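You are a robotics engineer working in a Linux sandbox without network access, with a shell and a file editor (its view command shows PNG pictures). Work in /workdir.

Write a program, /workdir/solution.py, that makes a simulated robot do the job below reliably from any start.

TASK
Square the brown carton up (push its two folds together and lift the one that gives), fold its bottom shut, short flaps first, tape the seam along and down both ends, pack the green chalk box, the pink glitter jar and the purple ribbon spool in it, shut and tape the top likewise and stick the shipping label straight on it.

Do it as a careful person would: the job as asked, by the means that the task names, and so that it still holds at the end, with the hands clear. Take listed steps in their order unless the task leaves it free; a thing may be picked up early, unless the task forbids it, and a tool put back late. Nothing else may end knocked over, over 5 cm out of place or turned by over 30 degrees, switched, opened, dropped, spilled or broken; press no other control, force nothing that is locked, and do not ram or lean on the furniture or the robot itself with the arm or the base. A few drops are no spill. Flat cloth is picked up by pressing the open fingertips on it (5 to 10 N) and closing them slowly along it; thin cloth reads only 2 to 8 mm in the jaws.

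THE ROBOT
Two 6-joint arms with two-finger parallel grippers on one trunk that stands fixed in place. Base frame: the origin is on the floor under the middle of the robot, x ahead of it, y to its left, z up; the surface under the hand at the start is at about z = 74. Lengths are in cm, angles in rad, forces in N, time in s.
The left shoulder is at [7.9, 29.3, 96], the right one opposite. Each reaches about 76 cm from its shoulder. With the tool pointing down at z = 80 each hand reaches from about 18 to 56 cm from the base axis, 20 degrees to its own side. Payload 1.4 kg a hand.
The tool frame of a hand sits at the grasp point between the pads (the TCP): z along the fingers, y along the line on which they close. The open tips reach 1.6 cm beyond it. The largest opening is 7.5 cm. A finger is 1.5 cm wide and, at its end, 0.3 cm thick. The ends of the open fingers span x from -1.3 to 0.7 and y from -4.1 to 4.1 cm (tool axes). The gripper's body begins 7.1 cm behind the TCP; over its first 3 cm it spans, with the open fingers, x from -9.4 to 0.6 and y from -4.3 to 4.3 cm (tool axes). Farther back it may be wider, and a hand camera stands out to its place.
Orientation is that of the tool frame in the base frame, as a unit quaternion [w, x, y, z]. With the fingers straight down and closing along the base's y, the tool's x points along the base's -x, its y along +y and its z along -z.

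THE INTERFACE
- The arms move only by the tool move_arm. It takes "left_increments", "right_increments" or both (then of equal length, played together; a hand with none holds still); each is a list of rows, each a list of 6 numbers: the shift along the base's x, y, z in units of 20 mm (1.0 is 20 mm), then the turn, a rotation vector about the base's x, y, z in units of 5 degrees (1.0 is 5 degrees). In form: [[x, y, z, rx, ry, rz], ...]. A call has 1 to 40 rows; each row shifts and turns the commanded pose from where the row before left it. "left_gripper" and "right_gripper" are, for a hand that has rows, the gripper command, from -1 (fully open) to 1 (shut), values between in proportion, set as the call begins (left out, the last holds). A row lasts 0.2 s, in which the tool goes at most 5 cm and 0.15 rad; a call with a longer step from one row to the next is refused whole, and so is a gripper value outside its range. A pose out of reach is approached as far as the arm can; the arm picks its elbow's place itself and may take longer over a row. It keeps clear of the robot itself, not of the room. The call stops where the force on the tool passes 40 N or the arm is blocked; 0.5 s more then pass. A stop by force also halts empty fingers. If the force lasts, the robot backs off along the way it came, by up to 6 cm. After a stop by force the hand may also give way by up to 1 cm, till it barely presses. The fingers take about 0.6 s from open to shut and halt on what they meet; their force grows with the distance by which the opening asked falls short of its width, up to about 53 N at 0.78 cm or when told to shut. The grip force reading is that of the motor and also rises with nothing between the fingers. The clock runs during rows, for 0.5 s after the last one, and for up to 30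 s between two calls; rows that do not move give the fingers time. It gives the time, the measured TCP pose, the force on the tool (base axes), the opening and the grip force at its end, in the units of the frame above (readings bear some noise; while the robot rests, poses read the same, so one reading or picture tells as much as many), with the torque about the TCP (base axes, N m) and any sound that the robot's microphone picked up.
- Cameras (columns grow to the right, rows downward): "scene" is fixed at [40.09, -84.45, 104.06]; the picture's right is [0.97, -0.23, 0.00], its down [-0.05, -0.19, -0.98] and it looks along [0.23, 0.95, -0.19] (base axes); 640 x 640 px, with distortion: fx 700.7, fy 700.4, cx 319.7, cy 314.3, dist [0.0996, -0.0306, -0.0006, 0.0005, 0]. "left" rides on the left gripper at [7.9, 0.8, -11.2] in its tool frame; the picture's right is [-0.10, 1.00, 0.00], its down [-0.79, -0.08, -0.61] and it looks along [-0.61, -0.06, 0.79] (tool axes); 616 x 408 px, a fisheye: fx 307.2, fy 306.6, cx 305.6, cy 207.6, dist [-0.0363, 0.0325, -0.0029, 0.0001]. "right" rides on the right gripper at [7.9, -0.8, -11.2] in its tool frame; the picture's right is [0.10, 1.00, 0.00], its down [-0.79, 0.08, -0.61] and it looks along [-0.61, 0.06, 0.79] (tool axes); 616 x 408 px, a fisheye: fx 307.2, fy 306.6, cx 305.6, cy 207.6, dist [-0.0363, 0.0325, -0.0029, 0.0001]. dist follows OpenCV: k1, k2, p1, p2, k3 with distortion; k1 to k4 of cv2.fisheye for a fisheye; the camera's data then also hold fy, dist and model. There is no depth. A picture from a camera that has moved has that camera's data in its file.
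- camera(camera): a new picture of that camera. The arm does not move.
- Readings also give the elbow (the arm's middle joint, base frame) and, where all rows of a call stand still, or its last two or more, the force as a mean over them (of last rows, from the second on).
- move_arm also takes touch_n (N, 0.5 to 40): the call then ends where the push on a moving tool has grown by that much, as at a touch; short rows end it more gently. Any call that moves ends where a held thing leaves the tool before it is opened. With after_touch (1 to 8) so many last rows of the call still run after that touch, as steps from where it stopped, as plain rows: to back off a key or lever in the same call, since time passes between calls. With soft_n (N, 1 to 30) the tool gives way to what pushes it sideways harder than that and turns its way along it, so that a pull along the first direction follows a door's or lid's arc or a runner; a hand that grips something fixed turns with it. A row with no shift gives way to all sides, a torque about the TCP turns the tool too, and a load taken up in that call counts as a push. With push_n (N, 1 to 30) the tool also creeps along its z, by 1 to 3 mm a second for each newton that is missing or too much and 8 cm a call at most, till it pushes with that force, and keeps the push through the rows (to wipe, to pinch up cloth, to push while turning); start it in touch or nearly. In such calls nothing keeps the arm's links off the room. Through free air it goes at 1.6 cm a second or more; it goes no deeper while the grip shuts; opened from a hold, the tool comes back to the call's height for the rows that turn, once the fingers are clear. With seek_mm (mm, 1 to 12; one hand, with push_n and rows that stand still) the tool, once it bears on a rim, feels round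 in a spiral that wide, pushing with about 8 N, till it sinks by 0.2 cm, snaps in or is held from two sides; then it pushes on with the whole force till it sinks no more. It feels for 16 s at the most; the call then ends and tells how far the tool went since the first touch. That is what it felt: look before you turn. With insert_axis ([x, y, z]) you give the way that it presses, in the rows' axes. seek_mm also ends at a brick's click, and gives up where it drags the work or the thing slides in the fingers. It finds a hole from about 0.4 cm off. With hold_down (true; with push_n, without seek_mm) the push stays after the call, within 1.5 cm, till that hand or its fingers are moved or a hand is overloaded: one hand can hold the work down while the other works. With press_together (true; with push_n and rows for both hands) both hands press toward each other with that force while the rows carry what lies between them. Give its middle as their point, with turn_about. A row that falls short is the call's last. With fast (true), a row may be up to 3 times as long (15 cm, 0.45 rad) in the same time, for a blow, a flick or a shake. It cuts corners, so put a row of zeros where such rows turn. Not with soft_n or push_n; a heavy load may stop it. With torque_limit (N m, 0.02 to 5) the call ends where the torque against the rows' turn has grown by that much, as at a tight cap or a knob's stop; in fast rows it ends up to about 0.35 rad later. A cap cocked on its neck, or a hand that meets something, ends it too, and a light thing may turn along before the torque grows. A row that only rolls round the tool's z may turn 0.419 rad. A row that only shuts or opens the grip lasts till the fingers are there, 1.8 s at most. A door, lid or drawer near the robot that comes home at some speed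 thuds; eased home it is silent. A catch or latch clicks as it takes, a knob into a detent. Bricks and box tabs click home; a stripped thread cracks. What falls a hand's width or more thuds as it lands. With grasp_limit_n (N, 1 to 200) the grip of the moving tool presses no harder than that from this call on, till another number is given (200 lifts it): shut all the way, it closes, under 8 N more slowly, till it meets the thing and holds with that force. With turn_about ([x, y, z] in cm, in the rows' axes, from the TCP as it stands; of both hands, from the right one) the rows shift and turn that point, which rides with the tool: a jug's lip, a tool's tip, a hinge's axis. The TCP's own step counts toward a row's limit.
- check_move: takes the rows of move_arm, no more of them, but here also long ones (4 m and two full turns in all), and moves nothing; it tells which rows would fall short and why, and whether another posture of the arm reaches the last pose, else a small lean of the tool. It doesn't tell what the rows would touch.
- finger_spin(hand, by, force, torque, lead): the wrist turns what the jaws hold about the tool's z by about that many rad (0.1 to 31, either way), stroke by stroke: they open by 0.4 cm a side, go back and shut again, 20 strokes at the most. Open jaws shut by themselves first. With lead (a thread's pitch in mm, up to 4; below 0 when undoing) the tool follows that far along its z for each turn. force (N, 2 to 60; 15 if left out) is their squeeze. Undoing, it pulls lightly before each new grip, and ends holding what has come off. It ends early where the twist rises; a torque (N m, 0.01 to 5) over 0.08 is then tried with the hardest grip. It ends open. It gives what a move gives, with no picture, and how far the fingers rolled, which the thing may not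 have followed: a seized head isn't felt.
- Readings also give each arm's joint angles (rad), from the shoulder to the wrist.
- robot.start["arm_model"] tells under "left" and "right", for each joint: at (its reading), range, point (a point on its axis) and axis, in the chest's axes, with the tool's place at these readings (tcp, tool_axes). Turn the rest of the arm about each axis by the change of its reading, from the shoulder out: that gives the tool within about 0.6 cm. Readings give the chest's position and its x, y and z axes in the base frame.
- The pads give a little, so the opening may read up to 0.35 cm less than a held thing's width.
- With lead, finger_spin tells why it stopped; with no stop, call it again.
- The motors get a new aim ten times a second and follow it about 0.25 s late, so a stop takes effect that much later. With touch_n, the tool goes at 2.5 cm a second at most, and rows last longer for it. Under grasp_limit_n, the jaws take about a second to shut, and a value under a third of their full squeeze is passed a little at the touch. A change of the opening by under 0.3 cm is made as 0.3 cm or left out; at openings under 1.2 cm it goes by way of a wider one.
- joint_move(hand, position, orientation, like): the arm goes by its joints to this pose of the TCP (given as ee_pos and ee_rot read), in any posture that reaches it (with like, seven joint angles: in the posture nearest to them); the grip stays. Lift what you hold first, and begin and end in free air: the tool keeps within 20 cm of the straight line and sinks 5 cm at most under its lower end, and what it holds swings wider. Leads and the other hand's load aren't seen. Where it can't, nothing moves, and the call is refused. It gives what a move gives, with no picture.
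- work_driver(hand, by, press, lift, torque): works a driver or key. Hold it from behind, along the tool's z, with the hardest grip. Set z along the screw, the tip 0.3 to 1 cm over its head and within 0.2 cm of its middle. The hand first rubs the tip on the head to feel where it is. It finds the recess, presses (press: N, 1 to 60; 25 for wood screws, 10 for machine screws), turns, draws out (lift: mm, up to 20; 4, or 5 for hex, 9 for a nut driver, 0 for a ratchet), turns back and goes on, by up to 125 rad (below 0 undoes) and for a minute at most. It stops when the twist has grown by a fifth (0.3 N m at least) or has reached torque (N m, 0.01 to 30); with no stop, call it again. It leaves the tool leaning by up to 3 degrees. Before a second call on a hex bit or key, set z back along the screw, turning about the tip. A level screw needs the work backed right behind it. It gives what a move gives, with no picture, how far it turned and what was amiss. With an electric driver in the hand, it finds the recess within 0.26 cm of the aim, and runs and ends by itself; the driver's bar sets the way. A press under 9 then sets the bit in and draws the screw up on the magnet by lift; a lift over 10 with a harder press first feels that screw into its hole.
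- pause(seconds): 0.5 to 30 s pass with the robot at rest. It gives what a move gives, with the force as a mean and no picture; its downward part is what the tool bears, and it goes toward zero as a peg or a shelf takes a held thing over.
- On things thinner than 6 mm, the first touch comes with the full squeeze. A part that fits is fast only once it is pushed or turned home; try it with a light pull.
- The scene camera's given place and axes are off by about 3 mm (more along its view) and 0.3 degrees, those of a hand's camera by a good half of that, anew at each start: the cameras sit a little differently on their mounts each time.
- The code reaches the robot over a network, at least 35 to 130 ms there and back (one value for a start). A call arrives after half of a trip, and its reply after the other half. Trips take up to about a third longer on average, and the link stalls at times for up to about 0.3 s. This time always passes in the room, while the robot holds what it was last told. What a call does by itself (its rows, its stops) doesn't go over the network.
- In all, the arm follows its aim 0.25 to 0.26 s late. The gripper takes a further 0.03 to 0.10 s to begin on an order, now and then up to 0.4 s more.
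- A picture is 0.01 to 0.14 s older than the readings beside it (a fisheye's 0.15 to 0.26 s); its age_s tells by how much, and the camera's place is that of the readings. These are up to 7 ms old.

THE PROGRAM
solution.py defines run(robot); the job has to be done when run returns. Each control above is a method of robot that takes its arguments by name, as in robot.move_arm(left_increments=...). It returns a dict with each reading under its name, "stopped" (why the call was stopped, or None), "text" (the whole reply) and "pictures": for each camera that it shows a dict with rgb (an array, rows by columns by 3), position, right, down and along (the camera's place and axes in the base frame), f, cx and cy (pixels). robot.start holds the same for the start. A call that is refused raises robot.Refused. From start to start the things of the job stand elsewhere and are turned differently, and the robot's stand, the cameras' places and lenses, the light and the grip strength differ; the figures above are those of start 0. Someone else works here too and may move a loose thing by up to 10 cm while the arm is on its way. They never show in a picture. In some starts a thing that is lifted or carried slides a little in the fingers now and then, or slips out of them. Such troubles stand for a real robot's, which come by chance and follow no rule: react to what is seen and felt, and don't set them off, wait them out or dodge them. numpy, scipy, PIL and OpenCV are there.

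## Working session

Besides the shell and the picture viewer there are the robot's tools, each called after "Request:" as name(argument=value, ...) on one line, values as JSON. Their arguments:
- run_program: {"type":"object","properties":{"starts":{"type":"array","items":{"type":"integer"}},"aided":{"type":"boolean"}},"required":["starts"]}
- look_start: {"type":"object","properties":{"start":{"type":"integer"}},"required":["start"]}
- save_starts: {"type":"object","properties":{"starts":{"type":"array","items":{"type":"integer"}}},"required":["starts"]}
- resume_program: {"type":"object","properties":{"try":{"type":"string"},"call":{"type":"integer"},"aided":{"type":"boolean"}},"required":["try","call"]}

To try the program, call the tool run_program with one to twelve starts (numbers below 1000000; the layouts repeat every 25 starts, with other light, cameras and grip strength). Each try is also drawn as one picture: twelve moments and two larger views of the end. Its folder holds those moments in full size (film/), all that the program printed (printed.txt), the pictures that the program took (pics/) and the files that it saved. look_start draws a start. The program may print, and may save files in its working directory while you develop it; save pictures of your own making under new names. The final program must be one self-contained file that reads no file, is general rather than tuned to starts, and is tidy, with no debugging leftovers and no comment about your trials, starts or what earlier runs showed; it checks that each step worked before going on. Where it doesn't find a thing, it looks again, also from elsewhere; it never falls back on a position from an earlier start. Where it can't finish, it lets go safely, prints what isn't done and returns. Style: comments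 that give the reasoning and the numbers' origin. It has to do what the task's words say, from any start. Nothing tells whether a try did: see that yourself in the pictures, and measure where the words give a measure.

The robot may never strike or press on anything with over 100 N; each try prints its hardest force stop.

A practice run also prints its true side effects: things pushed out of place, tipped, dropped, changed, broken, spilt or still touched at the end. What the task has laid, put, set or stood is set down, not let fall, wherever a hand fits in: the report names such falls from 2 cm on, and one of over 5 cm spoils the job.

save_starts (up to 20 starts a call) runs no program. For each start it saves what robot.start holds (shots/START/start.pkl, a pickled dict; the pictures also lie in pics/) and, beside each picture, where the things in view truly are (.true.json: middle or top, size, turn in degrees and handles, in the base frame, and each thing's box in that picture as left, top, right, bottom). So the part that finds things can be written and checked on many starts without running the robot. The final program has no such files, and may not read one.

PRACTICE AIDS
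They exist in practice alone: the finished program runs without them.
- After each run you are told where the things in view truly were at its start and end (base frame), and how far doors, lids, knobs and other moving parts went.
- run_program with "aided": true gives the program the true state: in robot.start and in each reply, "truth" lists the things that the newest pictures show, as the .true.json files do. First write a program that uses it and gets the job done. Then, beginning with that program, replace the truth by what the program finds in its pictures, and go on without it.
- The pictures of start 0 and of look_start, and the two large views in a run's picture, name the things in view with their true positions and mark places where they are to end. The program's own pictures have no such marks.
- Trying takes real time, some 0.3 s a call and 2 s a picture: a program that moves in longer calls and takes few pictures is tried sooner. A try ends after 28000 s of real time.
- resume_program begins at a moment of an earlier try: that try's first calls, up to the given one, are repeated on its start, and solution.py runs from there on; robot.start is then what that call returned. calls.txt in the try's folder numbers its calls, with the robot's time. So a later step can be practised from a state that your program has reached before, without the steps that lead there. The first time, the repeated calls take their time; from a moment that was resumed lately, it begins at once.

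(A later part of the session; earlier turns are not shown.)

```bash
cd /workdir; wc -l src/*; cat src/50_flaps.py
```

```text
   144 src/00_head.py
   299 src/10_arm.py
   185 src/15_room.py
   139 src/20_view.py
   132 src/22_fit.py
   104 src/25_shapes.py
   142 src/28_look.py
   135 src/30_calib.py
   124 src/35_carton.py
   198 src/38_square.py
   159 src/40_box.py
   156 src/50_flaps.py
   224 src/60_tape.py
   117 src/70_pack.py
   144 src/75_label.py
   199 src/80_plan.py
   230 src/90_main.py
   145 src/dev.py
  2976 total


# ---------------------------------------------------------------- flaps
# Tool poses are in the carton's lid frame.

OVERBEND = 138  # a crease that is held there for some seconds springs back to about level


def straddle(side, angle):
    """The jaws' opening on a short flap. The left hand leans away from it, so that a flap that lags
    would jam between its fingers unless they are well apart; later they must clear the other hand."""
    return 3.5 if side == "right" else np.interp(angle, (55, 105), (5.0, 3.0))


def short_flap_axes(side, angle):
    """The ways along a short flap at that angle, away from its crease, and across it, as it folds."""
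    inward = -SIDES[side] * X
    return inward * sind(angle) + Z * cosd(angle), inward * cosd(angle) - Z * sind(angle)


def short_flap_tool(side, angle):
    """The tool on a short flap at that angle, 5.4 cm from its crease. The fingers straddle the flap and
    one pad pushes: on anything slipperier the tube slides askew. The hands lean apart as they draw near."""
    along, across = short_flap_axes(side, angle)
    point = vec(10.17 * SIDES[side], 0, -0.4) + 5.4 * along - 0.2 * across
    if side == "right":
        lean = np.interp(angle, (0, 60, 90, 150), (33, 25, 25, 22))
        R = rot(Y, np.interp(angle, (45, 80), (0, -8))) @ aslant(95, lean)
    else:  # it has to lean toward its shoulder, so it rolls to keep its flank off the wall
        lean = np.interp(angle, (0, 45, 85, 115, 138), (40, 36, 38, 38, 28))
        R = aslant(0, lean) @ rot(Z, np.interp(angle, (45, 120), (90, 20)))
    return tip_at(point, R, vec(0.2, -straddle(side, angle) / 2, 1.6))


def fold_short(rig, carton):
    """Both hands fold both short flaps at once, so that their pushes on the light carton cancel."""
    lid, first = carton.lid(), dict(zip(SIDES, np.clip(carton.flaps[:2] - 8, 0, 80)))

    def angle(side, stage):  # a flap that is partly folded already has less far to go
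        return np.interp(stage, (0, OVERBEND), (first[side], OVERBEND))

    def at(side, stage, out=0.0):
        return lid @ (short_flap_tool(side, angle(side, stage)) + SIDES[side] * out * X)

    def gaps(stage):
        return {side: straddle(side, angle(side, stage)) for side in SIDES}

    def push(side, stage):
        """A new crease is a spring up to 25 degrees and then yields to some 5 N; a worked one to half of that."""
        usual = np.interp(stage, (9, 17, 26, 45, 75, 105), (2.6, 4.2, 5.2, 5.2, 4.2, 3.6))
        usual *= 1 if first[side] < 15 else 0.5
        along, across = short_flap_axes(side, angle(side, stage))
        return lid.R @ (extra[side][0] * along + np.clip(usual + extra[side][1], 1, 8.5 if stage < 100 else 6) * across)

    # The fingers come down wide open, some 3 cm to either side of the flaps' edges, from above the long flaps.
    for side in SIDES:
        travel(rig, side, eased(rig, side, at(side, 0, 2) + (9.4 - 5.4 * cosd(first[side])) * Z), gap=6.0)
    rig.settle(*SIDES, within=0.3)
    confirm(rig, carton)
    rig.play({side: rig.line(side, at(side, 0, 2), speed=0.8) for side in SIDES})
    st(rig, 'astride')  # DEV
    if max(rig.lag(side)[2] for side in SIDES) > 1.0:
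        raise Trouble("a finger has landed on a flap")
    rig.play({side: rig.line(side, at(side, 0), speed=0.4) for side in SIDES}, gaps(0))
    now, extra = 0, {side: np.zeros(2) for side in SIDES}
    for goal in (9, 17, 26, 35, 45, 58, 75, 105, OVERBEND):
        for _ in range(3):
            stages = np.linspace(now, goal, max(3, int((goal - now) / 5)) + 1)[1:]
            rig.play({side: [at(side, stage) for stage in stages] for side in SIDES}, gaps(goal),
                     {side: push(side, goal) for side in SIDES})
            # A hand that lags pushes harder: the arm yields 1 cm to 1.2 N across the fingers. One that
            # slides toward the crease, and so loses its lever, also pushes away from that.
            now = goal
            behind = {side: -np.array(short_flap_axes(side, angle(side, goal))) @ lid.R.T @ rig.lag(side)
                      for side in SIDES}
            for side in SIDES:
                extra[side] = np.clip(extra[side] + np.clip(1.2 * behind[side] - (0.6, 0), -1.5, 2), (0, -4), (2, 4))
            showbox(rig, f'{goal} behind {[f1(b) for b in behind.values()]} X {[f1(b) for b in extra.values()]} ' + polar_note(rig, lid, {s: angle(s, goal) for s in SIDES}))  # DEV
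            worst = max(lag[1] for lag in behind.values())
            if worst < (0.6 if goal < 50 else 0.9):
                break
        if worst > 1.6 + (goal == OVERBEND):  # the last few degrees do not matter
            break  # a flap has caught; the next look shows what is left to do
    else:
        carton.flaps[:2] = 90
        rig.robot.pause(seconds=8)
    back = np.linspace(now - 8, 85 if now == OVERBEND else 0, 7)
    rig.play({side: [at(side, stage) for stage in back] for side in SIDES}, pushes=dict.fromkeys(SIDES, NO_PUSH))
    rig.play({side: rig.line(side, eased(rig, side, rig.aim(side) + (3 * Z - 5 * rig.aim(side).R[:, 2])))
              for side in SIDES})


def long_flap_tool(g, angle, back=0.0):
    """The left hand pinching the left upper corner of a long flap (g = 1: the near one)."""
    along = -g * Y * sind(angle) + Z * cosd(angle)
    fingers = -X * cosd(17) - along * sind(17)
    return Pose(vec(9.0, 7.15 * g, 0) + 5.4 * along - back * fingers, axes(fingers, x=-along))


def crease_long(rig, carton, g):
    """Rolls a long flap in; it springs back to 40 degrees. A pinch turns it by torque alone,
    where a push from the side would slide the light carton away."""
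    k = 2 if g > 0 else 3
    lid, first = carton.lid() @ Pose((7.3 * g * sind(carton.shear), 0, 0)), np.clip(carton.flaps[k], -10, 30)

    def through(*angles):
        return {"left": [lid @ long_flap_tool(g, angle) for angle in np.linspace(*angles)]}

    park(rig, "right")
    travel(rig, "left", lid @ long_flap_tool(g, first, 5), gap=5.0)
    confirm(rig, carton)
    for _ in range(3):
        rig.go("left", lid @ long_flap_tool(g, first), speed=1.0)
        rig.grip("left", 0)
        st(rig, 'shut', 'left')  # DEV
        if rig.gap("left") > 0.12:  # the card reads 0.25
            break
        rig.grip("left", 5.0)
        lid = lid @ Pose(-1.2 * X)
    else:
        raise Trouble("missed a long flap")
    rig.play(through(first, first, 2), pushes={"left": -3.8 * Z})
    with suppress(Halted):  # near its body the robot may deny the last few degrees
        rig.play(through(first, 76, 20))
    rig.robot.pause(seconds=2.5)
    showbox(rig)  # DEV
    carton.flaps[k] = 40
    rig.play(through(70, 46, 7), pushes={"left": NO_PUSH})
    rig.grip("left", 3.0)
    rig.go("left", lid @ long_flap_tool(g, 46, 5), speed=1.2)


EDGE = vec(0.5, 0, 1.6)  # the fingertips' straight edge, which touches when the hand leans its way

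HOLD = 11.5  # N; the creases yield to about 10, and at 14 the robot takes the arm for blocked


def holding_tool(z, lean):
    return tip_at(vec(6.5, 0, z), aslant(0, lean + max(0, z - 2)), EDGE)


def hold_shut(rig, carton):
    """Presses both creased long flaps down with the left hand's fingers, one on each."""
    lid = carton.lid()
    # The steeper the hand, the less its soft wrist bends.
    lean = next((lean for lean in range(28, 36, 2)
                 if all(rig.margin("left", lid @ holding_tool(z, lean)) > 0.1 for z in (2, 7.5))), 36)
    travel(rig, "left", lid @ holding_tool(7.5, lean), gap=7.5)
    confirm(rig, carton)
    rig.go("left", lid @ holding_tool(3.5, lean), speed=0.7)
    rig.go("left", lid @ holding_tool(2, lean), speed=0.4, gap=4.0, push=-4 * Z)
    # The fingers now stay as they are: closing, they would drag one flap over the other.
    rig.go("left", lid @ holding_tool(0.2, lean), speed=0.25, push=-HOLD * Z, rest=3)
    st(rig, f'down {lean}', 'left'); showbox(rig)  # DEV
    if (rig.where("left")(EDGE) - lid.p)[2] > 1.6:
        raise Trouble("the long flaps do not go down")
```

```bash
cd /workdir; cat src/90_main.py
```

```text
# ---------------------------------------------------------------- the job
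# Each step looks at what is there and does what is still missing, so it can be taken again.

class Job:
    def __init__(self, rig):
        self.rig, self.carton = rig, None

    def look_round(self):
        survey(self.rig)

    def make_room(self):
        rig = self.rig
        self.works, working = zip(*(choose_work(rig, sealed) for sealed in (False, True)))
        self.packing, packing = choose_packing(rig, self.works)
        self.swept = np.vstack([*working, packing])
        self.squaring, squaring = choose_squaring(rig, self.works[0], self.swept)
        everything = np.vstack([self.swept, squaring, dots(rig.room["flat carton"])])
        # The nearest things first: they may bar the way to the others.
        for name in sorted(ITEMS, key=lambda name: np.hypot(*(rig.things[name].p[:2] - (6, 30)))):
            if clear_item(rig, name, everything, self.packing) < 2:
                raise Trouble(f"found no place for the {name}")
        # The gun is turned on the table for the working grip; at once if it is in the way anyhow.
        grip = carry_grip(rig, rig.things["gun"])
        self.stage, _ = choose("lay the gun", gun_places(rig, self.swept, (grip, WORK_GRIP)))
        if to_block(squaring, *rig.room["gun"]) < 1.5:
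            both = [option for option in gun_places(rig, everything, (grip, WORK_GRIP)) if option[0] > 0.85]
            grips = [other for other in CARRY_GRIPS if other is grip
                     or min(rig.margin("right", place @ other) for place in (rig.things["gun"], self.stage)) > 0.15]
            aside, _ = choose("lay the gun aside",
                              both or [option for grip in grips for option in gun_places(rig, everything, [grip])])
            self.stage = aside if both else self.stage
            move_gun(rig, aside)

    def square(self):
        rig = self.rig
        if "flat carton" in rig.room:
            for _ in range(8):
                now = measure_flat(rig)
                least = 0.1 if alike(now, self.squaring, 0.8, 3) else 0.4  # sliding gets it no nearer than that
                if alike(now, self.squaring, 2.2, 7) and judge(rig, *squaring_needs(now))[0] > least:
                    break
                drag_flat(rig, self.squaring)
            else:
                raise Trouble("the flat carton does not slide into place")
            self.carton = square_up(rig)
        see_carton(rig, self.carton)

    def lift_or_slide(self, home):
        """Stands the lying carton up by a flap; where no hand can do that, slides it toward home."""
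        rig, carton = self.rig, self.carton
        # All the way from the work place to the packing place is clear.
        for place in (self.works[0].toward(self.packing, t) for t in (0, 0.33, 0.67, 1)):
            if way := standing_way(rig, carton, place):
                stand_up(rig, carton, place, *way)
                break
        else:
            drag_lying(rig, carton, home)
        see_carton(rig, carton)

    def stand(self):
        for _ in range(4):
            if not self.carton.lying:
                return
            self.lift_or_slide(self.squaring @ Pose(SQUARED * X))
        raise Trouble("the carton still lies")

    def bring(self, place, cm, degrees):
        """Carries the open carton to place; each try may leave it a little more off."""
        for slack in (1, 1, 1.3, 1.6, 2):
            if alike(self.carton.place, place, slack * cm, slack * degrees):
                return
            carry_carton(self.rig, self.carton, place)
            see_carton(self.rig, self.carton)
        raise Trouble("the carton does not come to stand where it should")

    def align(self):
        """With its long flaps bent the carton cannot be carried, but pushed back to its heading."""
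        for _ in range(3):
            turn = heading(self.carton.place.R.T @ self.works[self.carton.sealed].R[:, 0])
            if abs(turn) < 8:
                return
            nudge(self.rig, self.carton, np.clip(turn, -20, 20))
            see_carton(self.rig, self.carton)

    def fold(self):
        rig, carton = self.rig, self.carton
        for _ in range(7):
            if carton.flaps[2:].max() < 20:
                self.bring(self.works[carton.sealed], 1.8, 4)
            else:
                self.align()
            if carton.flaps[:2].min() < 70:  # one that stands higher would bar a long flap, and the carton would tip
                fold_short(rig, carton)
            elif carton.flaps[2:].min() < 30:  # the open fingers reach over the edge of one that leans so far
                crease_long(rig, carton, -1 if carton.flaps[3] < 30 else 1)
            else:
                return
            see_carton(rig, carton)
        raise Trouble("the flaps do not stay folded")

    def tape(self):
        rig, carton = self.rig, self.carton
        self.fold()  # a failed try may have bent a flap back
        park(rig, "left")
        move_gun(rig, self.stage)
        take_gun(rig, lambda gun: WORK_GRIP)
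        tape_seam(rig, carton)
        lay_gun(rig, self.stage)
        views = see_carton(rig, carton)
        dump_views(f'tape{int(carton.sealed)}.pkl', views, carton=carton)  # DEV
        if carton.flaps[2:].min() < 70:
            raise Trouble("the tape does not hold the flaps")
        check_tape(views, carton)
        carton.flaps[:], carton.taped = 90, True

    def turn_over(self):
        rig, carton = self.rig, self.carton
        halfway = self.works[0] @ Pose(-3 * Y)  # it lies 3 cm beyond the work place, so as to end there
        for _ in range(6):
            if carton.sealed and not carton.lying:
                return
            if carton.lying and not alike(carton.place, halfway, 5, 15):  # both hands cannot get at it there
                self.lift_or_slide(halfway)
            else:
                if not carton.lying:
                    self.align()
                quarter_turn(rig, carton, self.works[0] if carton.lying else halfway)
                see_carton(rig, carton)
        raise Trouble("the carton does not turn over")

    def at_hand(self, name):
        """Gets the carton and a thing to where that can be packed; tells whether the hand has room for it."""
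        rig = self.rig
        self.bring(self.packing, 2.5, 8)
        if handiest(rig, "left", name, rig.things[name], MOVING_LEANS)[0] < 0.6:  # the carton bars the way
            self.bring(self.works[1], 2.5, 8)
            clear_item(rig, name, self.swept, self.packing)
            self.bring(self.packing, 2.5, 8)
        clear_item(rig, name, dots(rig.room["carton"]), self.carton.place)
        return handiest(rig, "left", name, rig.things[name], PACKING_LEANS)[0] > 0

    def pack(self):
        rig, carton = self.rig, self.carton
        for name in ITEMS:  # one that has slipped from the fingers over the carton's opening is in it
            if name in rig.room and (np.abs(carton.place.inv()(rig.things[name].p))[:2] < HALF[:2] - 2).all():
                del rig.room[name]
        while names := [name for name in ITEMS if name in rig.room]:
            # One that is hemmed in waits till the others have left room.
            pack_item(rig, next(filter(self.at_hand, names), names[0]), carton)
            see_carton(rig, carton)

    def label(self):
        rig, carton = self.rig, self.carton
        if not carton.labelled:
            if not rig.arms["left"].holds:
                self.align()
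                take_label(rig, carton)
            lay_label(rig, carton)
        press_label(rig, carton)

    def tidy(self):
        rig = self.rig
        park(rig, "left")
        if "gun" in rig.homes:
            home = dots(block_at("gun", rig.homes["gun"]))
            if any(to_block(home, *block) < 0 for name, block in rig.room.items() if "carton" in name):
                raise Trouble("the carton is in the gun's place")
            move_gun(rig, rig.homes["gun"])
        park(rig, "right")

    def let_go(self):
        """After trouble: frees the hands, puts back what they carry and takes them out of the way."""
        rig = self.rig
        back_off(rig)
        for side, arm in rig.arms.items():
            name = arm.holds and arm.holds[0]
            if name == "gun" and abs(rig.gap(side) - HANDLE) < 0.4:
                lay_gun(rig, rig.things[name])
            elif name in ITEMS and holding(rig, side, name):
                set_down(rig, side, rig.things[name])
            elif name and name != "label":
                # It has slipped out, and is looked for from under the hand on.
                fallen = rig.where(side) @ arm.holds[1].inv()
                put(rig, name, flat(*numbers_of(fallen)))
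                arm.empty()
        for side in SIDES:
            park(rig, side)


STEPS = [("find the things", Job.look_round), ("make room", Job.make_room), ("square the carton", Job.square),
         ("stand it up", Job.stand), ("fold its bottom", Job.fold), ("tape its bottom", Job.tape),
         ("turn it over", Job.turn_over), ("pack it", Job.pack), ("fold its top", Job.fold), ("tape its top", Job.tape),
         ("stick the label on", Job.label), ("put the gun back", Job.tidy)]


def take_step(job, what, step):
    """Tries a step up to four times, letting go and looking at the carton anew after each failure."""
    # A fit or a choice that has nothing to go on raises one of the last three.
    troubles = Trouble, job.rig.robot.Refused, ValueError, LookupError, cv2.error
    for attempt in range(4):
        try:
            if attempt and job.carton:
                see_carton(job.rig, job.carton)
            step(job)
            step_note(job, what)  # DEV
            return True
        except troubles as trouble:
            print(f"Could not {what}: {trouble}")
            trouble_note(trouble)  # DEV
        for _ in range(3):
            with suppress(*troubles):
                job.let_go()
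                break
    return False


def work(job, steps):
    """Takes the steps till one fails; the last, which tidies up, in any case."""
    *steps, last = steps
    while steps and take_step(job, *steps[0]):
        del steps[0]
    if not take_step(job, *last):
        steps.append(last)
    print("Not done: " + ", ".join(what for what, _ in steps) if steps else "The carton is packed, taped and labelled.")


def run(robot):
    work(Job(Rig(robot)), STEPS)
```

```bash
cd /workdir; cat src/35_carton.py
```

```text
# ---------------------------------------------------------------- the squared carton
# Its place is a frame on the table under its middle: x along the seams and toward the left
# arm, y toward the robot. Its working end faces up, or, while it lies, the robot.

HALF = vec(10.35, 7.33, 5.28)  # half of the shut carton's outer size
FLAP = 7.0
CREASE = 5.1  # from the middle to the long flaps' creases; the short ones' are 0.4 nearer
OPEN_HALF = CREASE + FLAP


class Carton:
    def __init__(self, place):
        self.place, self.lying, self.shear = place, True, 0.0
        self.flaps = np.zeros(4)  # at the working end: left, right, near, far; 0 is open, 90 shut
        self.taped, self.sealed = False, False  # whether that end is taped, and whether the other is
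        self.labelled = False
        self.was = None  # the carton as it was before a move that has not been checked yet

    def expect(self, **state):
        """Notes what the move that now begins should make of it."""
        self.was = copy(self)
        vars(self).update(state)

    def middle(self):
        return self.place + Z * (HALF[1] * cosd(self.shear) if self.lying else HALF[2] if self.sealed else OPEN_HALF)

    def lid(self):
        """The frame level with the creases of the upper long flaps."""
        return self.middle() + CREASE * Z

    def top(self):
        """The frame on the upper face of the shut flaps."""
        return self.middle() + HALF[2] * Z

    def parts(self):
        body = self.middle() @ Pose(R=rot(X, -90 * self.lying))
        along, across, sheets = 10.3 * X, 7.3 * vec(sind(self.shear), cosd(self.shear), 0), []
        for out, side, crease, angle in zip((along, -along, across, -across), (across, across, along, along),
                                            (4.7, 4.7, CREASE, CREASE), self.flaps):
            sheets.append([out + g * side + z * Z for g in (1, -1) for z in (CREASE, -CREASE)])
            for end, angle in ((1, angle), (-1, 90 * self.sealed)):
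                flap = FLAP * (end * Z * cosd(angle) - unit(out) * sind(angle))
                sheets.append([out + g * (side - 0.65 * unit(side)) + end * crease * Z + t * flap
                               for g in (1, -1) for t in (0, 1)])
        return [(body(sheet), "card") for sheet in sheets]

    def block(self):
        corners = self.place.inv()(np.vstack([sheet for sheet, _ in self.parts()]))
        return self.place @ Pose((corners.max(0) + corners.min(0)) / 2), np.ptp(corners, axis=0) / 2

    def fitted(self, views):
        """A copy with place, shear and flaps corrected to the outline in the views, and how well it fits."""
        def model(x, y, yaw, shear):
            most = 3 if self.sealed or self.taped else 15  # it springs back to within 10 degrees; tape holds it square
            seen.place, seen.shear = flat(x, y, yaw), np.clip(shear, -most, most)
            return seen.parts()

        def with_flap(k, angle):
            seen.flaps[k] = angle
            # A flap that is seen against card only keeps the angle it is meant to have.
            return sum(patch.evidence(seen.parts()) for patch in patches) - 6 * abs(angle - self.flaps[k])

        seen, patches = copy(self), patches_of(views, self.middle().p, 25)
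        seen.flaps, seen.was = self.flaps.copy(), None
        (x, y, yaw), before = numbers_of(self.place), self.place
        numbers, _ = fit(patches, model, [(x, y, yaw, self.shear)], vec(3, 3, 10, 8))
        for _ in range(2):
            # On a long way the fit may lose its heading, and the carton may leave the patches.
            if not alike(flat(*numbers[:3]), before, 3, 15):
                before = seen.place = flat(*numbers[:3])
                patches = patches_of(views, seen.middle().p, 25)
                guesses = [(*numbers[:2], yaw + turn, self.shear) for turn in range(-60, 61, 30)]
                numbers, _ = fit(patches, model, guesses, vec(3, 3, 10, 8))
        if not self.lying:
            numbers[2] = 100 + wrap(numbers[2] - 100, 180)  # standing, it looks the same from both sides
        model(*numbers)
        # The short flaps stay shut under a creased long one, and all of them under the tape.
        for k in range(4 if self.taped else 2 * (self.flaps[2:].max() > 20), 4):
            seen.flaps[k] = max(range(-20, 101, 5), key=lambda angle: with_flap(k, angle))
        numbers, quality = fit(patches, model, [numbers], vec(0.7, 0.7, 3, 3))
        model(*numbers)
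        return seen, quality


def see_carton(rig, carton):
    """Measures the carton from the fixed camera and from each free hand; returns the pictures.
    Its last move may have failed, so it is also tried as it was before."""
    rig.room["carton"] = carton.block()
    hands = [outlooks(rig, side, carton.middle().p, (37, 45), (35, 55), ["carton"])
             for side in SIDES if not rig.arms[side].holds]
    views = []
    for _ in range(3):
        views = [view for hand in hands for view in islice(hand, 1)] + [rig.look("scene")] + views[:len(hands)]
        for view in views if "gun" in rig.room else ():  # its roll has the card's hue
            view.hide([placed(rig.things["gun"], GUN_BALLS)])
        seen, quality = max((guess.fitted(views) for guess in (carton, carton.was) if guess),
                            key=lambda found: found[1])
        compare(rig, seen, quality, views)  # DEV
        # A true fit agrees in 80 % of the pixels or more. A false one needs all the shear
        # that it may have, or lies on the floor, which is as brown as the card.
        if quality > 0.75 and abs(seen.shear) < 14 and on_table(rig, seen.place.p[None]) > 0:
            vars(carton).update(vars(seen))
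            rig.room["carton"] = carton.block()
            return views
    raise Trouble("the carton does not look as it should")


def confirm_place(rig, place, middle, parts_at, gain):
    """With the hands about to touch the carton: makes sure that nobody has moved it meanwhile, which would
    show as a gain in agreement at another place. An alarm that a closer look has disproved is not repeated."""
    patches = patches_of([rig.look("scene")], middle, 25)
    if patches and not (rig.doubted and alike(rig.doubted, place, 1.5, 5)):
        numbers, quality = fit(patches, lambda *numbers: parts_at(flat(*numbers)), [numbers_of(place)], vec(3, 3, 10))
        note("  confirm", numbers - numbers_of(place), quality, agreement(patches, parts_at(place)))  # DEV
        if quality > agreement(patches, parts_at(place)) + gain and not alike(flat(*numbers), place, 2, 7):
            rig.doubted = place
            raise Trouble("the carton has been moved")


def confirm(rig, carton):
    parts = posed(carton.place.inv(), carton.parts())
    confirm_place(rig, carton.place, carton.middle().p, lambda place: posed(place, parts), 0.16)
```

```bash
cd /workdir; cat src/dev.py; cat src/22_fit.py
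```

```text
# ======================= development hooks (not in the final program)
import pickle, base64, time, traceback, resource
_T = [time.process_time()]
np.set_printoptions(precision=1, suppress=True, linewidth=200)
_log = open('log.txt', 'w')
def note(*a): print(*[round(float(x), 2) if isinstance(x, (float, np.floating)) else x for x in a], file=_log, flush=True)
f1 = lambda v: ' '.join('%.1f' % x for x in v)
f0 = lambda v: '(' + ' '.join('%d' % round(x) for x in v) + ')'
class Counted:
    def __init__(s, robot, n=0): s.r = robot; s.n = n; s.start = robot.start; s.Refused = robot.Refused; s.truth = {}; s.ever = {}; s.see(robot.start)
    def see(s, r):
        if r.get('truth'):
            s.truth = {t['name'].replace('brown carton ', ''): t for t in r['truth']}; s.ever.update(s.truth)
    def __getattr__(s, k):
        f = getattr(s.r, k)
        def g(**kw):
            dt = time.process_time() - _T[0]
            if dt > 12: note('  CPU', s.n, dt, 'MB', resource.getrusage(0).ru_maxrss // 1000)
            r = f(**kw); s.n += 1; s.see(r); _T[0] = time.process_time(); return r
        return g
_send = Rig.send
def _send2(self, told, gaps=None, **o):
    try: _send(self, told, gaps, **o)
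    except Halted as e: note('  STOP', self.robot.n, str(e)[:140]); raise
    finally:
        for s in told:
            e = (inverse(s, self.arms[s].told)[0] - self.arms[s].read)[:4]
            if np.abs(e).max() > 0.125: note('  ERR', self.robot.n, s, np.round(e, 3).tolist(), [f.name for f in traceback.extract_stack() if f.name not in ('play','_play2','_send2','send','go')][-1])
        snd = [str(v) for k, v in self.reply.items() if 'sound' in k or 'hear' in k]
        if snd and set(snd[0].split(', ')) - {'rip', 'snap'}: note('  SOUND', self.robot.n, snd)
Rig.send = _send2
_play = Rig.play
def _play2(self, paths, *a, **o):
    for s, P in paths.items():
        q, m = min((self.arms[s].joints(p) for p in P), key=lambda x: x[1])
        if m < 0.01: note('  !! margin', self.robot.n, s, m, q)
    return _play(self, paths, *a, **o)
Rig.play = _play2
def st(rig, tag='', *sides):
    for s in sides or SIDES:
        w = rig.where(s)
        note(f'#{rig.robot.n} {tag} {s[0]} tip', f1(w(TIP)), 'lag', f1(rig.lag(s)), f0(np.degrees(log(w.R @ rig.aim(s).R.T))), 'F', f0(rig.reply[s + '_wrist_force']), 'g', rig.gap(s))
def flapstr(T):
    g = lambda n: '%d' % round(T[n]['now']) if n in T else '-'
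    wall = next((T[n]['now'] if n != 'back wall' else 180 - T[n]['now'] for n in ('left wall', 'right wall', 'back wall') if n in T), None)
    return f'wall {wall} B ' + ','.join(g(f'{n} bottom flap') for n in ('left', 'right', 'front', 'back')) + ' T ' + ','.join(g(f'{n} top flap') for n in ('left', 'right', 'front', 'back'))
def angles_(rig): note('     ', flapstr(rig.robot.truth))
def checkpoint(name, job):
    rig = job.rig; robot, reply = rig.robot, rig.reply; rig.robot = None; rig.reply = {k: v for k, v in reply.items() if k != 'pictures'}
    pickle.dump((robot.n, _plain((job, OFFSET.copy(), robot.ever))), open(f'ckpt_{name}.pkl', 'wb')); rig.robot, rig.reply = robot, reply
    note('CKPT', name, robot.n, reply['clock'])
def _plain(o):
    if type(o).__module__ not in ('builtins', 'numpy') and hasattr(o, '__dict__'): return ('__obj__', type(o).__name__, _plain(o.__dict__))
    if isinstance(o, dict): return {k: _plain(v) for k, v in o.items()}
    if isinstance(o, (list, tuple)): return type(o)(_plain(v) for v in o)
    return o
def _rich(o):
    if isinstance(o, tuple) and len(o) == 3 and isinstance(o[0], str) and o[0] == '__obj__':
        x = object.__new__(globals()[o[1]]); x.__dict__.update(_rich(o[2])); return x
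    if isinstance(o, dict): return {k: _rich(v) for k, v in o.items()}
    if isinstance(o, (list, tuple)): return type(o)(_rich(v) for v in o)
    return o
def upgrade(job):
    if not hasattr(job.rig,'homes'): job.rig.homes={'gun':job.gun_home}
    for a in job.rig.arms.values(): a.sure=getattr(a,'sure',True); a.outlook=None
    put(job.rig,'feeder',job.rig.things['feeder']); put(job.rig,'leaflet',job.rig.things['leaflet']); job.rig.doubted=None
    if job.carton: job.carton.labelled=getattr(job.carton,'labelled',False)
def restore(robot):
    n, o = pickle.loads(base64.b64decode(CKPT)); job, OFFSET[:], ever = _rich(o)
    upgrade(job); job.rig.sounds = ''; job.rig.robot = Counted(robot, n); job.rig.robot.ever = {**ever, **job.rig.robot.ever}
    return job
def true_flat(T):
    if 'back wall' not in T: return None
    t = T['back wall']; u = unit(vec(*t['centre'][:2], 0) - vec(*t['pivot'][:2], 0))
    return flat(*(vec(*t['pivot']) + 17 * u)[:2], heading(u))
def showflat(rig, tag=''):
    t = true_flat(rig.robot.ever)
    if t: note(f'  #{rig.robot.n} flat', numbers_of(rig.things['flat carton']), 'err', numbers_of((t + OFFSET).inv() @ rig.things['flat carton']), tag)
def dump_views(path, views, **more):
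    pickle.dump(([{**{k: _plain(x) for k, x in v.__dict__.items() if k not in ('arm','tints','light','chroma')}, 'side': v.arm and v.arm.side} for v in views], _plain(more)), open(path, 'wb'))
def load_views(path, arms=None):
    L, more = pickle.load(open(path, 'rb')); out = []
    for d in L:
        v = object.__new__(View); v.__dict__.update(_rich(d)); v.arm = v.side and (arms[v.side] if arms else Arm(v.side)); v.tints = {}; g = v.grey; v.balance(g); out.append(v)
    return out, _rich(more)
PIV={'front bottom flap':(0,-7.15,-5.1),'back bottom flap':(0,7.15,-5.1),'front top flap':(0,-7.15,5.1),'back top flap':(0,7.15,5.1),
     'right bottom flap':(-10.17,0,-4.7),'left bottom flap':(10.17,0,-4.7),'right top flap':(-10.17,0,4.7),'left top flap':(10.17,0,4.7)}
OFFSET=vec(0,0,0)
def true_box(rig):
    T=rig.robot.truth; k=[n for n in PIV if n in T]; A=[PIV[n] for n in k]; B=[T[n]['pivot'] for n in k]
    for n,p in (('brown carton',(0,-7.15,0)),('back wall',(0,7.15,0)),('right wall',(-10.17,0,0)),('left wall',(10.17,0,0))):
        if n in T: A.append(p); B.append(T[n]['centre'])
    A,B=np.array(A,float),np.array(B,float)
    if len(A)<3 or np.linalg.svd(A-A.mean(0))[1][1]<1: return Pose()
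    wall = next((T[n]['now'] if n != 'back wall' else 180 - T[n]['now'] for n in ('left wall', 'right wall', 'back wall') if n in T), 90)
    A=np.column_stack([A[:,0]+A[:,1]*cosd(wall)*-1,A[:,1]*sind(wall),A[:,2]])
    R=Rotation.align_vectors(B-B.mean(0),A-A.mean(0))[0].as_matrix()
    return Pose(B.mean(0)-R@A.mean(0)+OFFSET,R)
def showbox(rig,tag=''):
    if not rig.robot.truth: return
    b=true_box(rig); note(f'  #{rig.robot.n} {tag} box',f1(b.p),'yaw %.0f'%heading(b.R[:,0]),'z',f0(b.R[:,2]*10),flapstr(rig.robot.truth))
def polar_note(rig,lid,angles):
    out=''
    for s,g in SIDES.items():
        p=lid.inv()(rig.where(s)(vec(0.2,-straddle(s,angles[s])/2,1.6))); u,h=10.17-g*p[0],p[2]+0.4
        out+=' %s(%.0f r%.1f y%.1f)'%(s[0],np.degrees(np.arctan2(u,h)),np.hypot(u,h),p[1])
    return out
def showpivots(rig,pose):
    if not rig.robot.truth: return
    b=true_box(rig); T={'left':vec(-1.3,-2.3,1.6),'right':vec(0.7,-2.3,1.6)}
    note(f'  #{rig.robot.n} z %.1f'%pose.p[2],'box',f1(pose.inv()(b.p)),'yaw %.0f'%wrap(heading(b.R[:,0])-heading(pose.R[:,0]),180),'tilt %.0f'%heading((pose.R.T@b.R[:,2])[[2,1]]),
         *[f'{s[0]} in box {f1(b.inv()(rig.where(s)(T[s])))} lag {f1(pose.R.T@rig.lag(s,T[s]))}' for s in SIDES])
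def compare(rig,carton,quality,views):
    b=true_box(rig); m=carton.middle()
    note(f'  #{rig.robot.n} SEE',f1(numbers_of(carton.place)),'LS'[not carton.lying],'sh %.0f'%carton.shear,f0(carton.flaps),'q %.2f'%quality,
         *(('| err',f1(m.inv()(b.p)),'%.0f'%wrap(heading(b.R[:,0])-heading(m.R[:,0]),180),flapstr(rig.robot.truth)) if rig.robot.truth else ()))
    dump_views(f'see_{rig.robot.n}.pkl',views,carton=carton,truth=rig.robot.truth)
NAMES={'chalk box':'green chalk box','glitter jar':'pink glitter jar','ribbon spool':'purple ribbon spool'}
def showitem(rig,name,side='left'):
    t=rig.robot.truth.get(NAMES[name])
    if t: note('   ',name,'in box',f1(true_box(rig).inv()(vec(*t['centre'])+OFFSET)+5.2*Z),'tilt',t.get('tilt'),'in hand',f1(rig.where(side).inv()(vec(*t['centre'])+OFFSET)))
def showerr(rig,name,now):
    t=rig.robot.truth.get({**NAMES,'gun':'blue tape gun'}[name])
    if t and now is not None:
        c=now((-14.15,5.05,0)) if name=='gun' else now.p
        note('      err',f1((rig.where('right' if name=='gun' else 'left').R.T@((c-vec(*t['centre'])-OFFSET)*(1,1,0)))[:2]),'yaw %.1f'%wrap(heading(now.R[:,0])-t['yaw'],180) if name in SHAPES else '')
def showgun(rig,grip):
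    t=rig.robot.truth.get('blue tape gun')
    if t: g=rig.where('right')@grip.inv(); note('    gun centre off',f1(g.inv()(vec(*t['centre'])+OFFSET)-(-14.15,5.05,2.9)),'yaw',t['yaw'],'tilt',t['tilt'])
def showlabel(rig,L):
    t=rig.robot.truth.get('shipping label')
    if t: note(f'  #{rig.robot.n}','label',f1(L.inv()(vec(*t['centre'])+OFFSET)),'yaw',wrap(t['yaw']+90-heading(L.R[:,0]),180),t['tilt'],t['foot_top_z'])
def trouble_note(e):
    note('TROUBLE', str(e)[:150], [f'{f.name}:{f.line[:40]}' for f in traceback.extract_tb(e.__traceback__)[2:] if f.name not in ('play','_play2','_send2','send','go')])
def step_note(job, what):
    k = [w for w, _ in STEPS].index(what)
    if k == 0 and true_flat(job.rig.robot.ever):
        OFFSET[:] = job.rig.things['flat carton'].p - true_flat(job.rig.robot.ever).p; note('offset', OFFSET)
    checkpoint(str(k + 1), job); note('=====', k + 1, STEPS[k + 1][0] if k < 11 else 'END')
def steps(job, first, last): work(job, STEPS[first:last])
def run(robot):
    try: experiment(robot)
    except Exception as e: note('CRASH', repr(e)[:150]); trouble_note(e)


# ---------------------------------------------------------------- fitting models to pictures
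# A model is a list of convex parts, (corner points, colour), the nearer ones last.

class Patch:
    """The part of a picture round a thing, redrawn as a pinhole camera aimed at it would see it,
    so that straight edges are straight."""

    def __init__(self, view, centre, radius):
        ray = centre - view.pose.p
        half = np.tan(np.arcsin(min(radius / np.linalg.norm(ray), 0.75)))
        self.view, self.pose = view, Pose(view.pose.p, axes(ray, x=view.pose.R[:, 0]))
        self.size = int(np.clip(2 * half * view.focal[0], 150, 330))
        self.focal = self.size / 2 / half
        u, v = np.meshgrid(*[(np.arange(self.size) - self.size / 2) / self.focal] * 2)
        source = view.project(self.pose(np.column_stack([u.ravel(), v.ravel(), np.ones(u.size)])))
        self.source, self.tints = source.reshape(self.size, self.size, 2).astype(np.float32), {}

    def tint(self, name):
        if name not in self.tints:
            self.tints[name] = cv2.remap(self.view.tint(name), self.source, None, cv2.INTER_LINEAR)
        return self.tints[name]

    def masks(self, parts):
        """For each colour, the pixels in which the model shows it."""
        colours = list({colour for _, colour in parts})
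        canvas = np.zeros((self.size, self.size), np.uint8)
        for points, colour in parts:
            local = (points - self.pose.p) @ self.pose.R
            pixels = local[:, :2] / np.maximum(local[:, 2:], 2) * self.focal + self.size / 2
            cv2.fillConvexPoly(canvas, cv2.convexHull((16 * pixels).astype(np.int32)),
                               colours.index(colour) + 1, shift=4)
        return {colour: (canvas == k + 1).view(np.uint8) for k, colour in enumerate(colours) if colour}

    def evidence(self, parts):
        return sum(cv2.mean(self.tint(colour), mask)[0] * cv2.countNonZero(mask)
                   for colour, mask in self.masks(parts).items())


def agreement(patches, parts):
    """Of all pixels that have a colour in the model or in the pictures, the share that has it in both."""
    both = either = 0
    for patch in patches:
        masks = patch.masks(parts)
        near = cv2.dilate(sum(masks.values()), np.ones((patch.size // 10,) * 2, np.uint8)) > 0
        for colour, mask in masks.items():
            tint = patch.tint(colour)
            both += ((tint > 0) & (mask > 0)).sum()
            either += ((tint > 0) & near | (tint < 0) & (mask > 0)).sum()
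    return both / (either + 100)


def fit(patches, model, guesses, steps):
    """The numbers for which model(*numbers) best covers its colours, and how well it then agrees.
    The six best guesses are improved a little, the best of these to the end."""
    def cost(u):
        return -sum(patch.evidence(model(*u * steps)) for patch in patches)

    def improve(start, scale, tries):
        found = minimize(cost, start, method="Nelder-Mead",
                         options={"initial_simplex": start + scale * np.vstack([0 * start, np.eye(len(start))]),
                                  "maxfev": tries * len(start), "xatol": 0.01, "fatol": np.inf})
        return found.fun, found.x

    best = min((improve(start, 1, 15) for start in sorted(np.divide(guesses, steps), key=cost)[:6]),
               key=lambda found: found[0])[1]
    for scale in (-1, 0.3):
        best = improve(best, scale, 40)[1]
    return best * steps, agreement(patches, model(*best * steps))


def patches_of(views, centre, radius, count=4):
    """Patches from the nearest views that show centre and much of what is round it."""
    spots = centre + np.vstack([circle(0.2 * radius, 0, 8), circle(0.5 * radius, 0, 8)])
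    shown = {view: view.sample(1.0 - view.hidden, spots).mean() for view in views}
    views = sorted((view for view in views if shown[view] > 0.4),
                   key=lambda view: np.linalg.norm(view.pose.p - centre) / shown[view] ** 2)
    return [Patch(view, centre, radius) for view in views[:count]]


def colour_map(views, colour, grid):
    """The mean evidence of a colour on a grid of points, over the views that see each."""
    seen = np.array([view.sample(view.tint(colour), grid.reshape(-1, 3)) for view in views])
    return (seen.sum(0) / (np.abs(seen).sum(0) + 0.3)).reshape(grid.shape[:2])


def peaks(grid, score, apart, least):
    """The grid points, best first, that have the highest score within apart steps."""
    found = np.argwhere((score == maximum_filter(score, int(apart))) & (score > least))
    return [(grid[i, j], score[i, j]) for i, j in sorted(found, key=lambda peak: -score[tuple(peak)])]


def blots(views, colour, z, size, area):
    """The three likeliest places where a blot of a colour and about that size lies on a level."""
    step = min(1.0, size / 12)
    grid = table_grid(*area, step, z)
    score = gaussian_filter(np.maximum(colour_map(views, colour, grid), 0), size / 3 / step, mode="constant")
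    return [place for place, _ in peaks(grid, score, size / step, max(0.02, 0.3 * score.max()))[:3]]


def rims(views, radius, z, area):
    """The places where a level circle of that radius follows edges in the views, light on dark
    or dark on light, each with the share of the circle that does."""
    step = 0.12  # a pixel at the usual distance
    knots, reach = table_grid(*area, 8 * step, z), int(radius / step) + 3

    def fine(values):
        """Only every eighth point is projected, to save time."""
        return cv2.resize(values.reshape(*knots.shape[:2], -1).astype(np.float32), None, fx=8, fy=8)

    def round_ring(values, weights=1):
        return cv2.filter2D(values, -1, (ring * weights).astype(np.float32), borderType=cv2.BORDER_CONSTANT)

    offsets = step * (np.arange(-reach, reach + 1)[:, None] + 1j * np.arange(-reach, reach + 1))
    ring = np.exp(-((np.abs(offsets) - radius) / step) ** 2)
    ring /= ring.sum()
    # Doubled angles make the sense of an edge immaterial.
    doubled, total, cover = 2 * np.angle(offsets), 0, 0
    for view in views:
        source = fine(view.project(knots.reshape(-1, 3)))
        light, seen = (cv2.remap(channel, source, None, cv2.INTER_LINEAR)
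                       for channel in (view.light, 1 - view.hidden.astype(np.float32)))
        a, b = np.gradient(cv2.GaussianBlur(np.log(light + 0.05), (7, 7), 0.8))
        # A step of 3 % in brightness, about the grain's height, counts half.
        weight = (cv2.erode(seen, np.ones((5, 5))) > 0.99) / (a * a + b * b + 0.012 ** 2)
        score = round_ring((a * a - b * b) * weight, np.cos(doubled)) + round_ring(2 * a * b * weight, np.sin(doubled))
        # Pictures taken from different postures agree to about 0.3 cm.
        total = total + 0.2 * score + 0.8 * cv2.dilate(score, np.ones((3, 3) if len(views) < 3 else (7, 7))).clip(0)
        cover = cover + seen
    return peaks(fine(knots).astype(float), gaussian_filter(total / (0.3 + round_ring(cover)), 1.5),
                 radius / step, 0.2)[:8]
```

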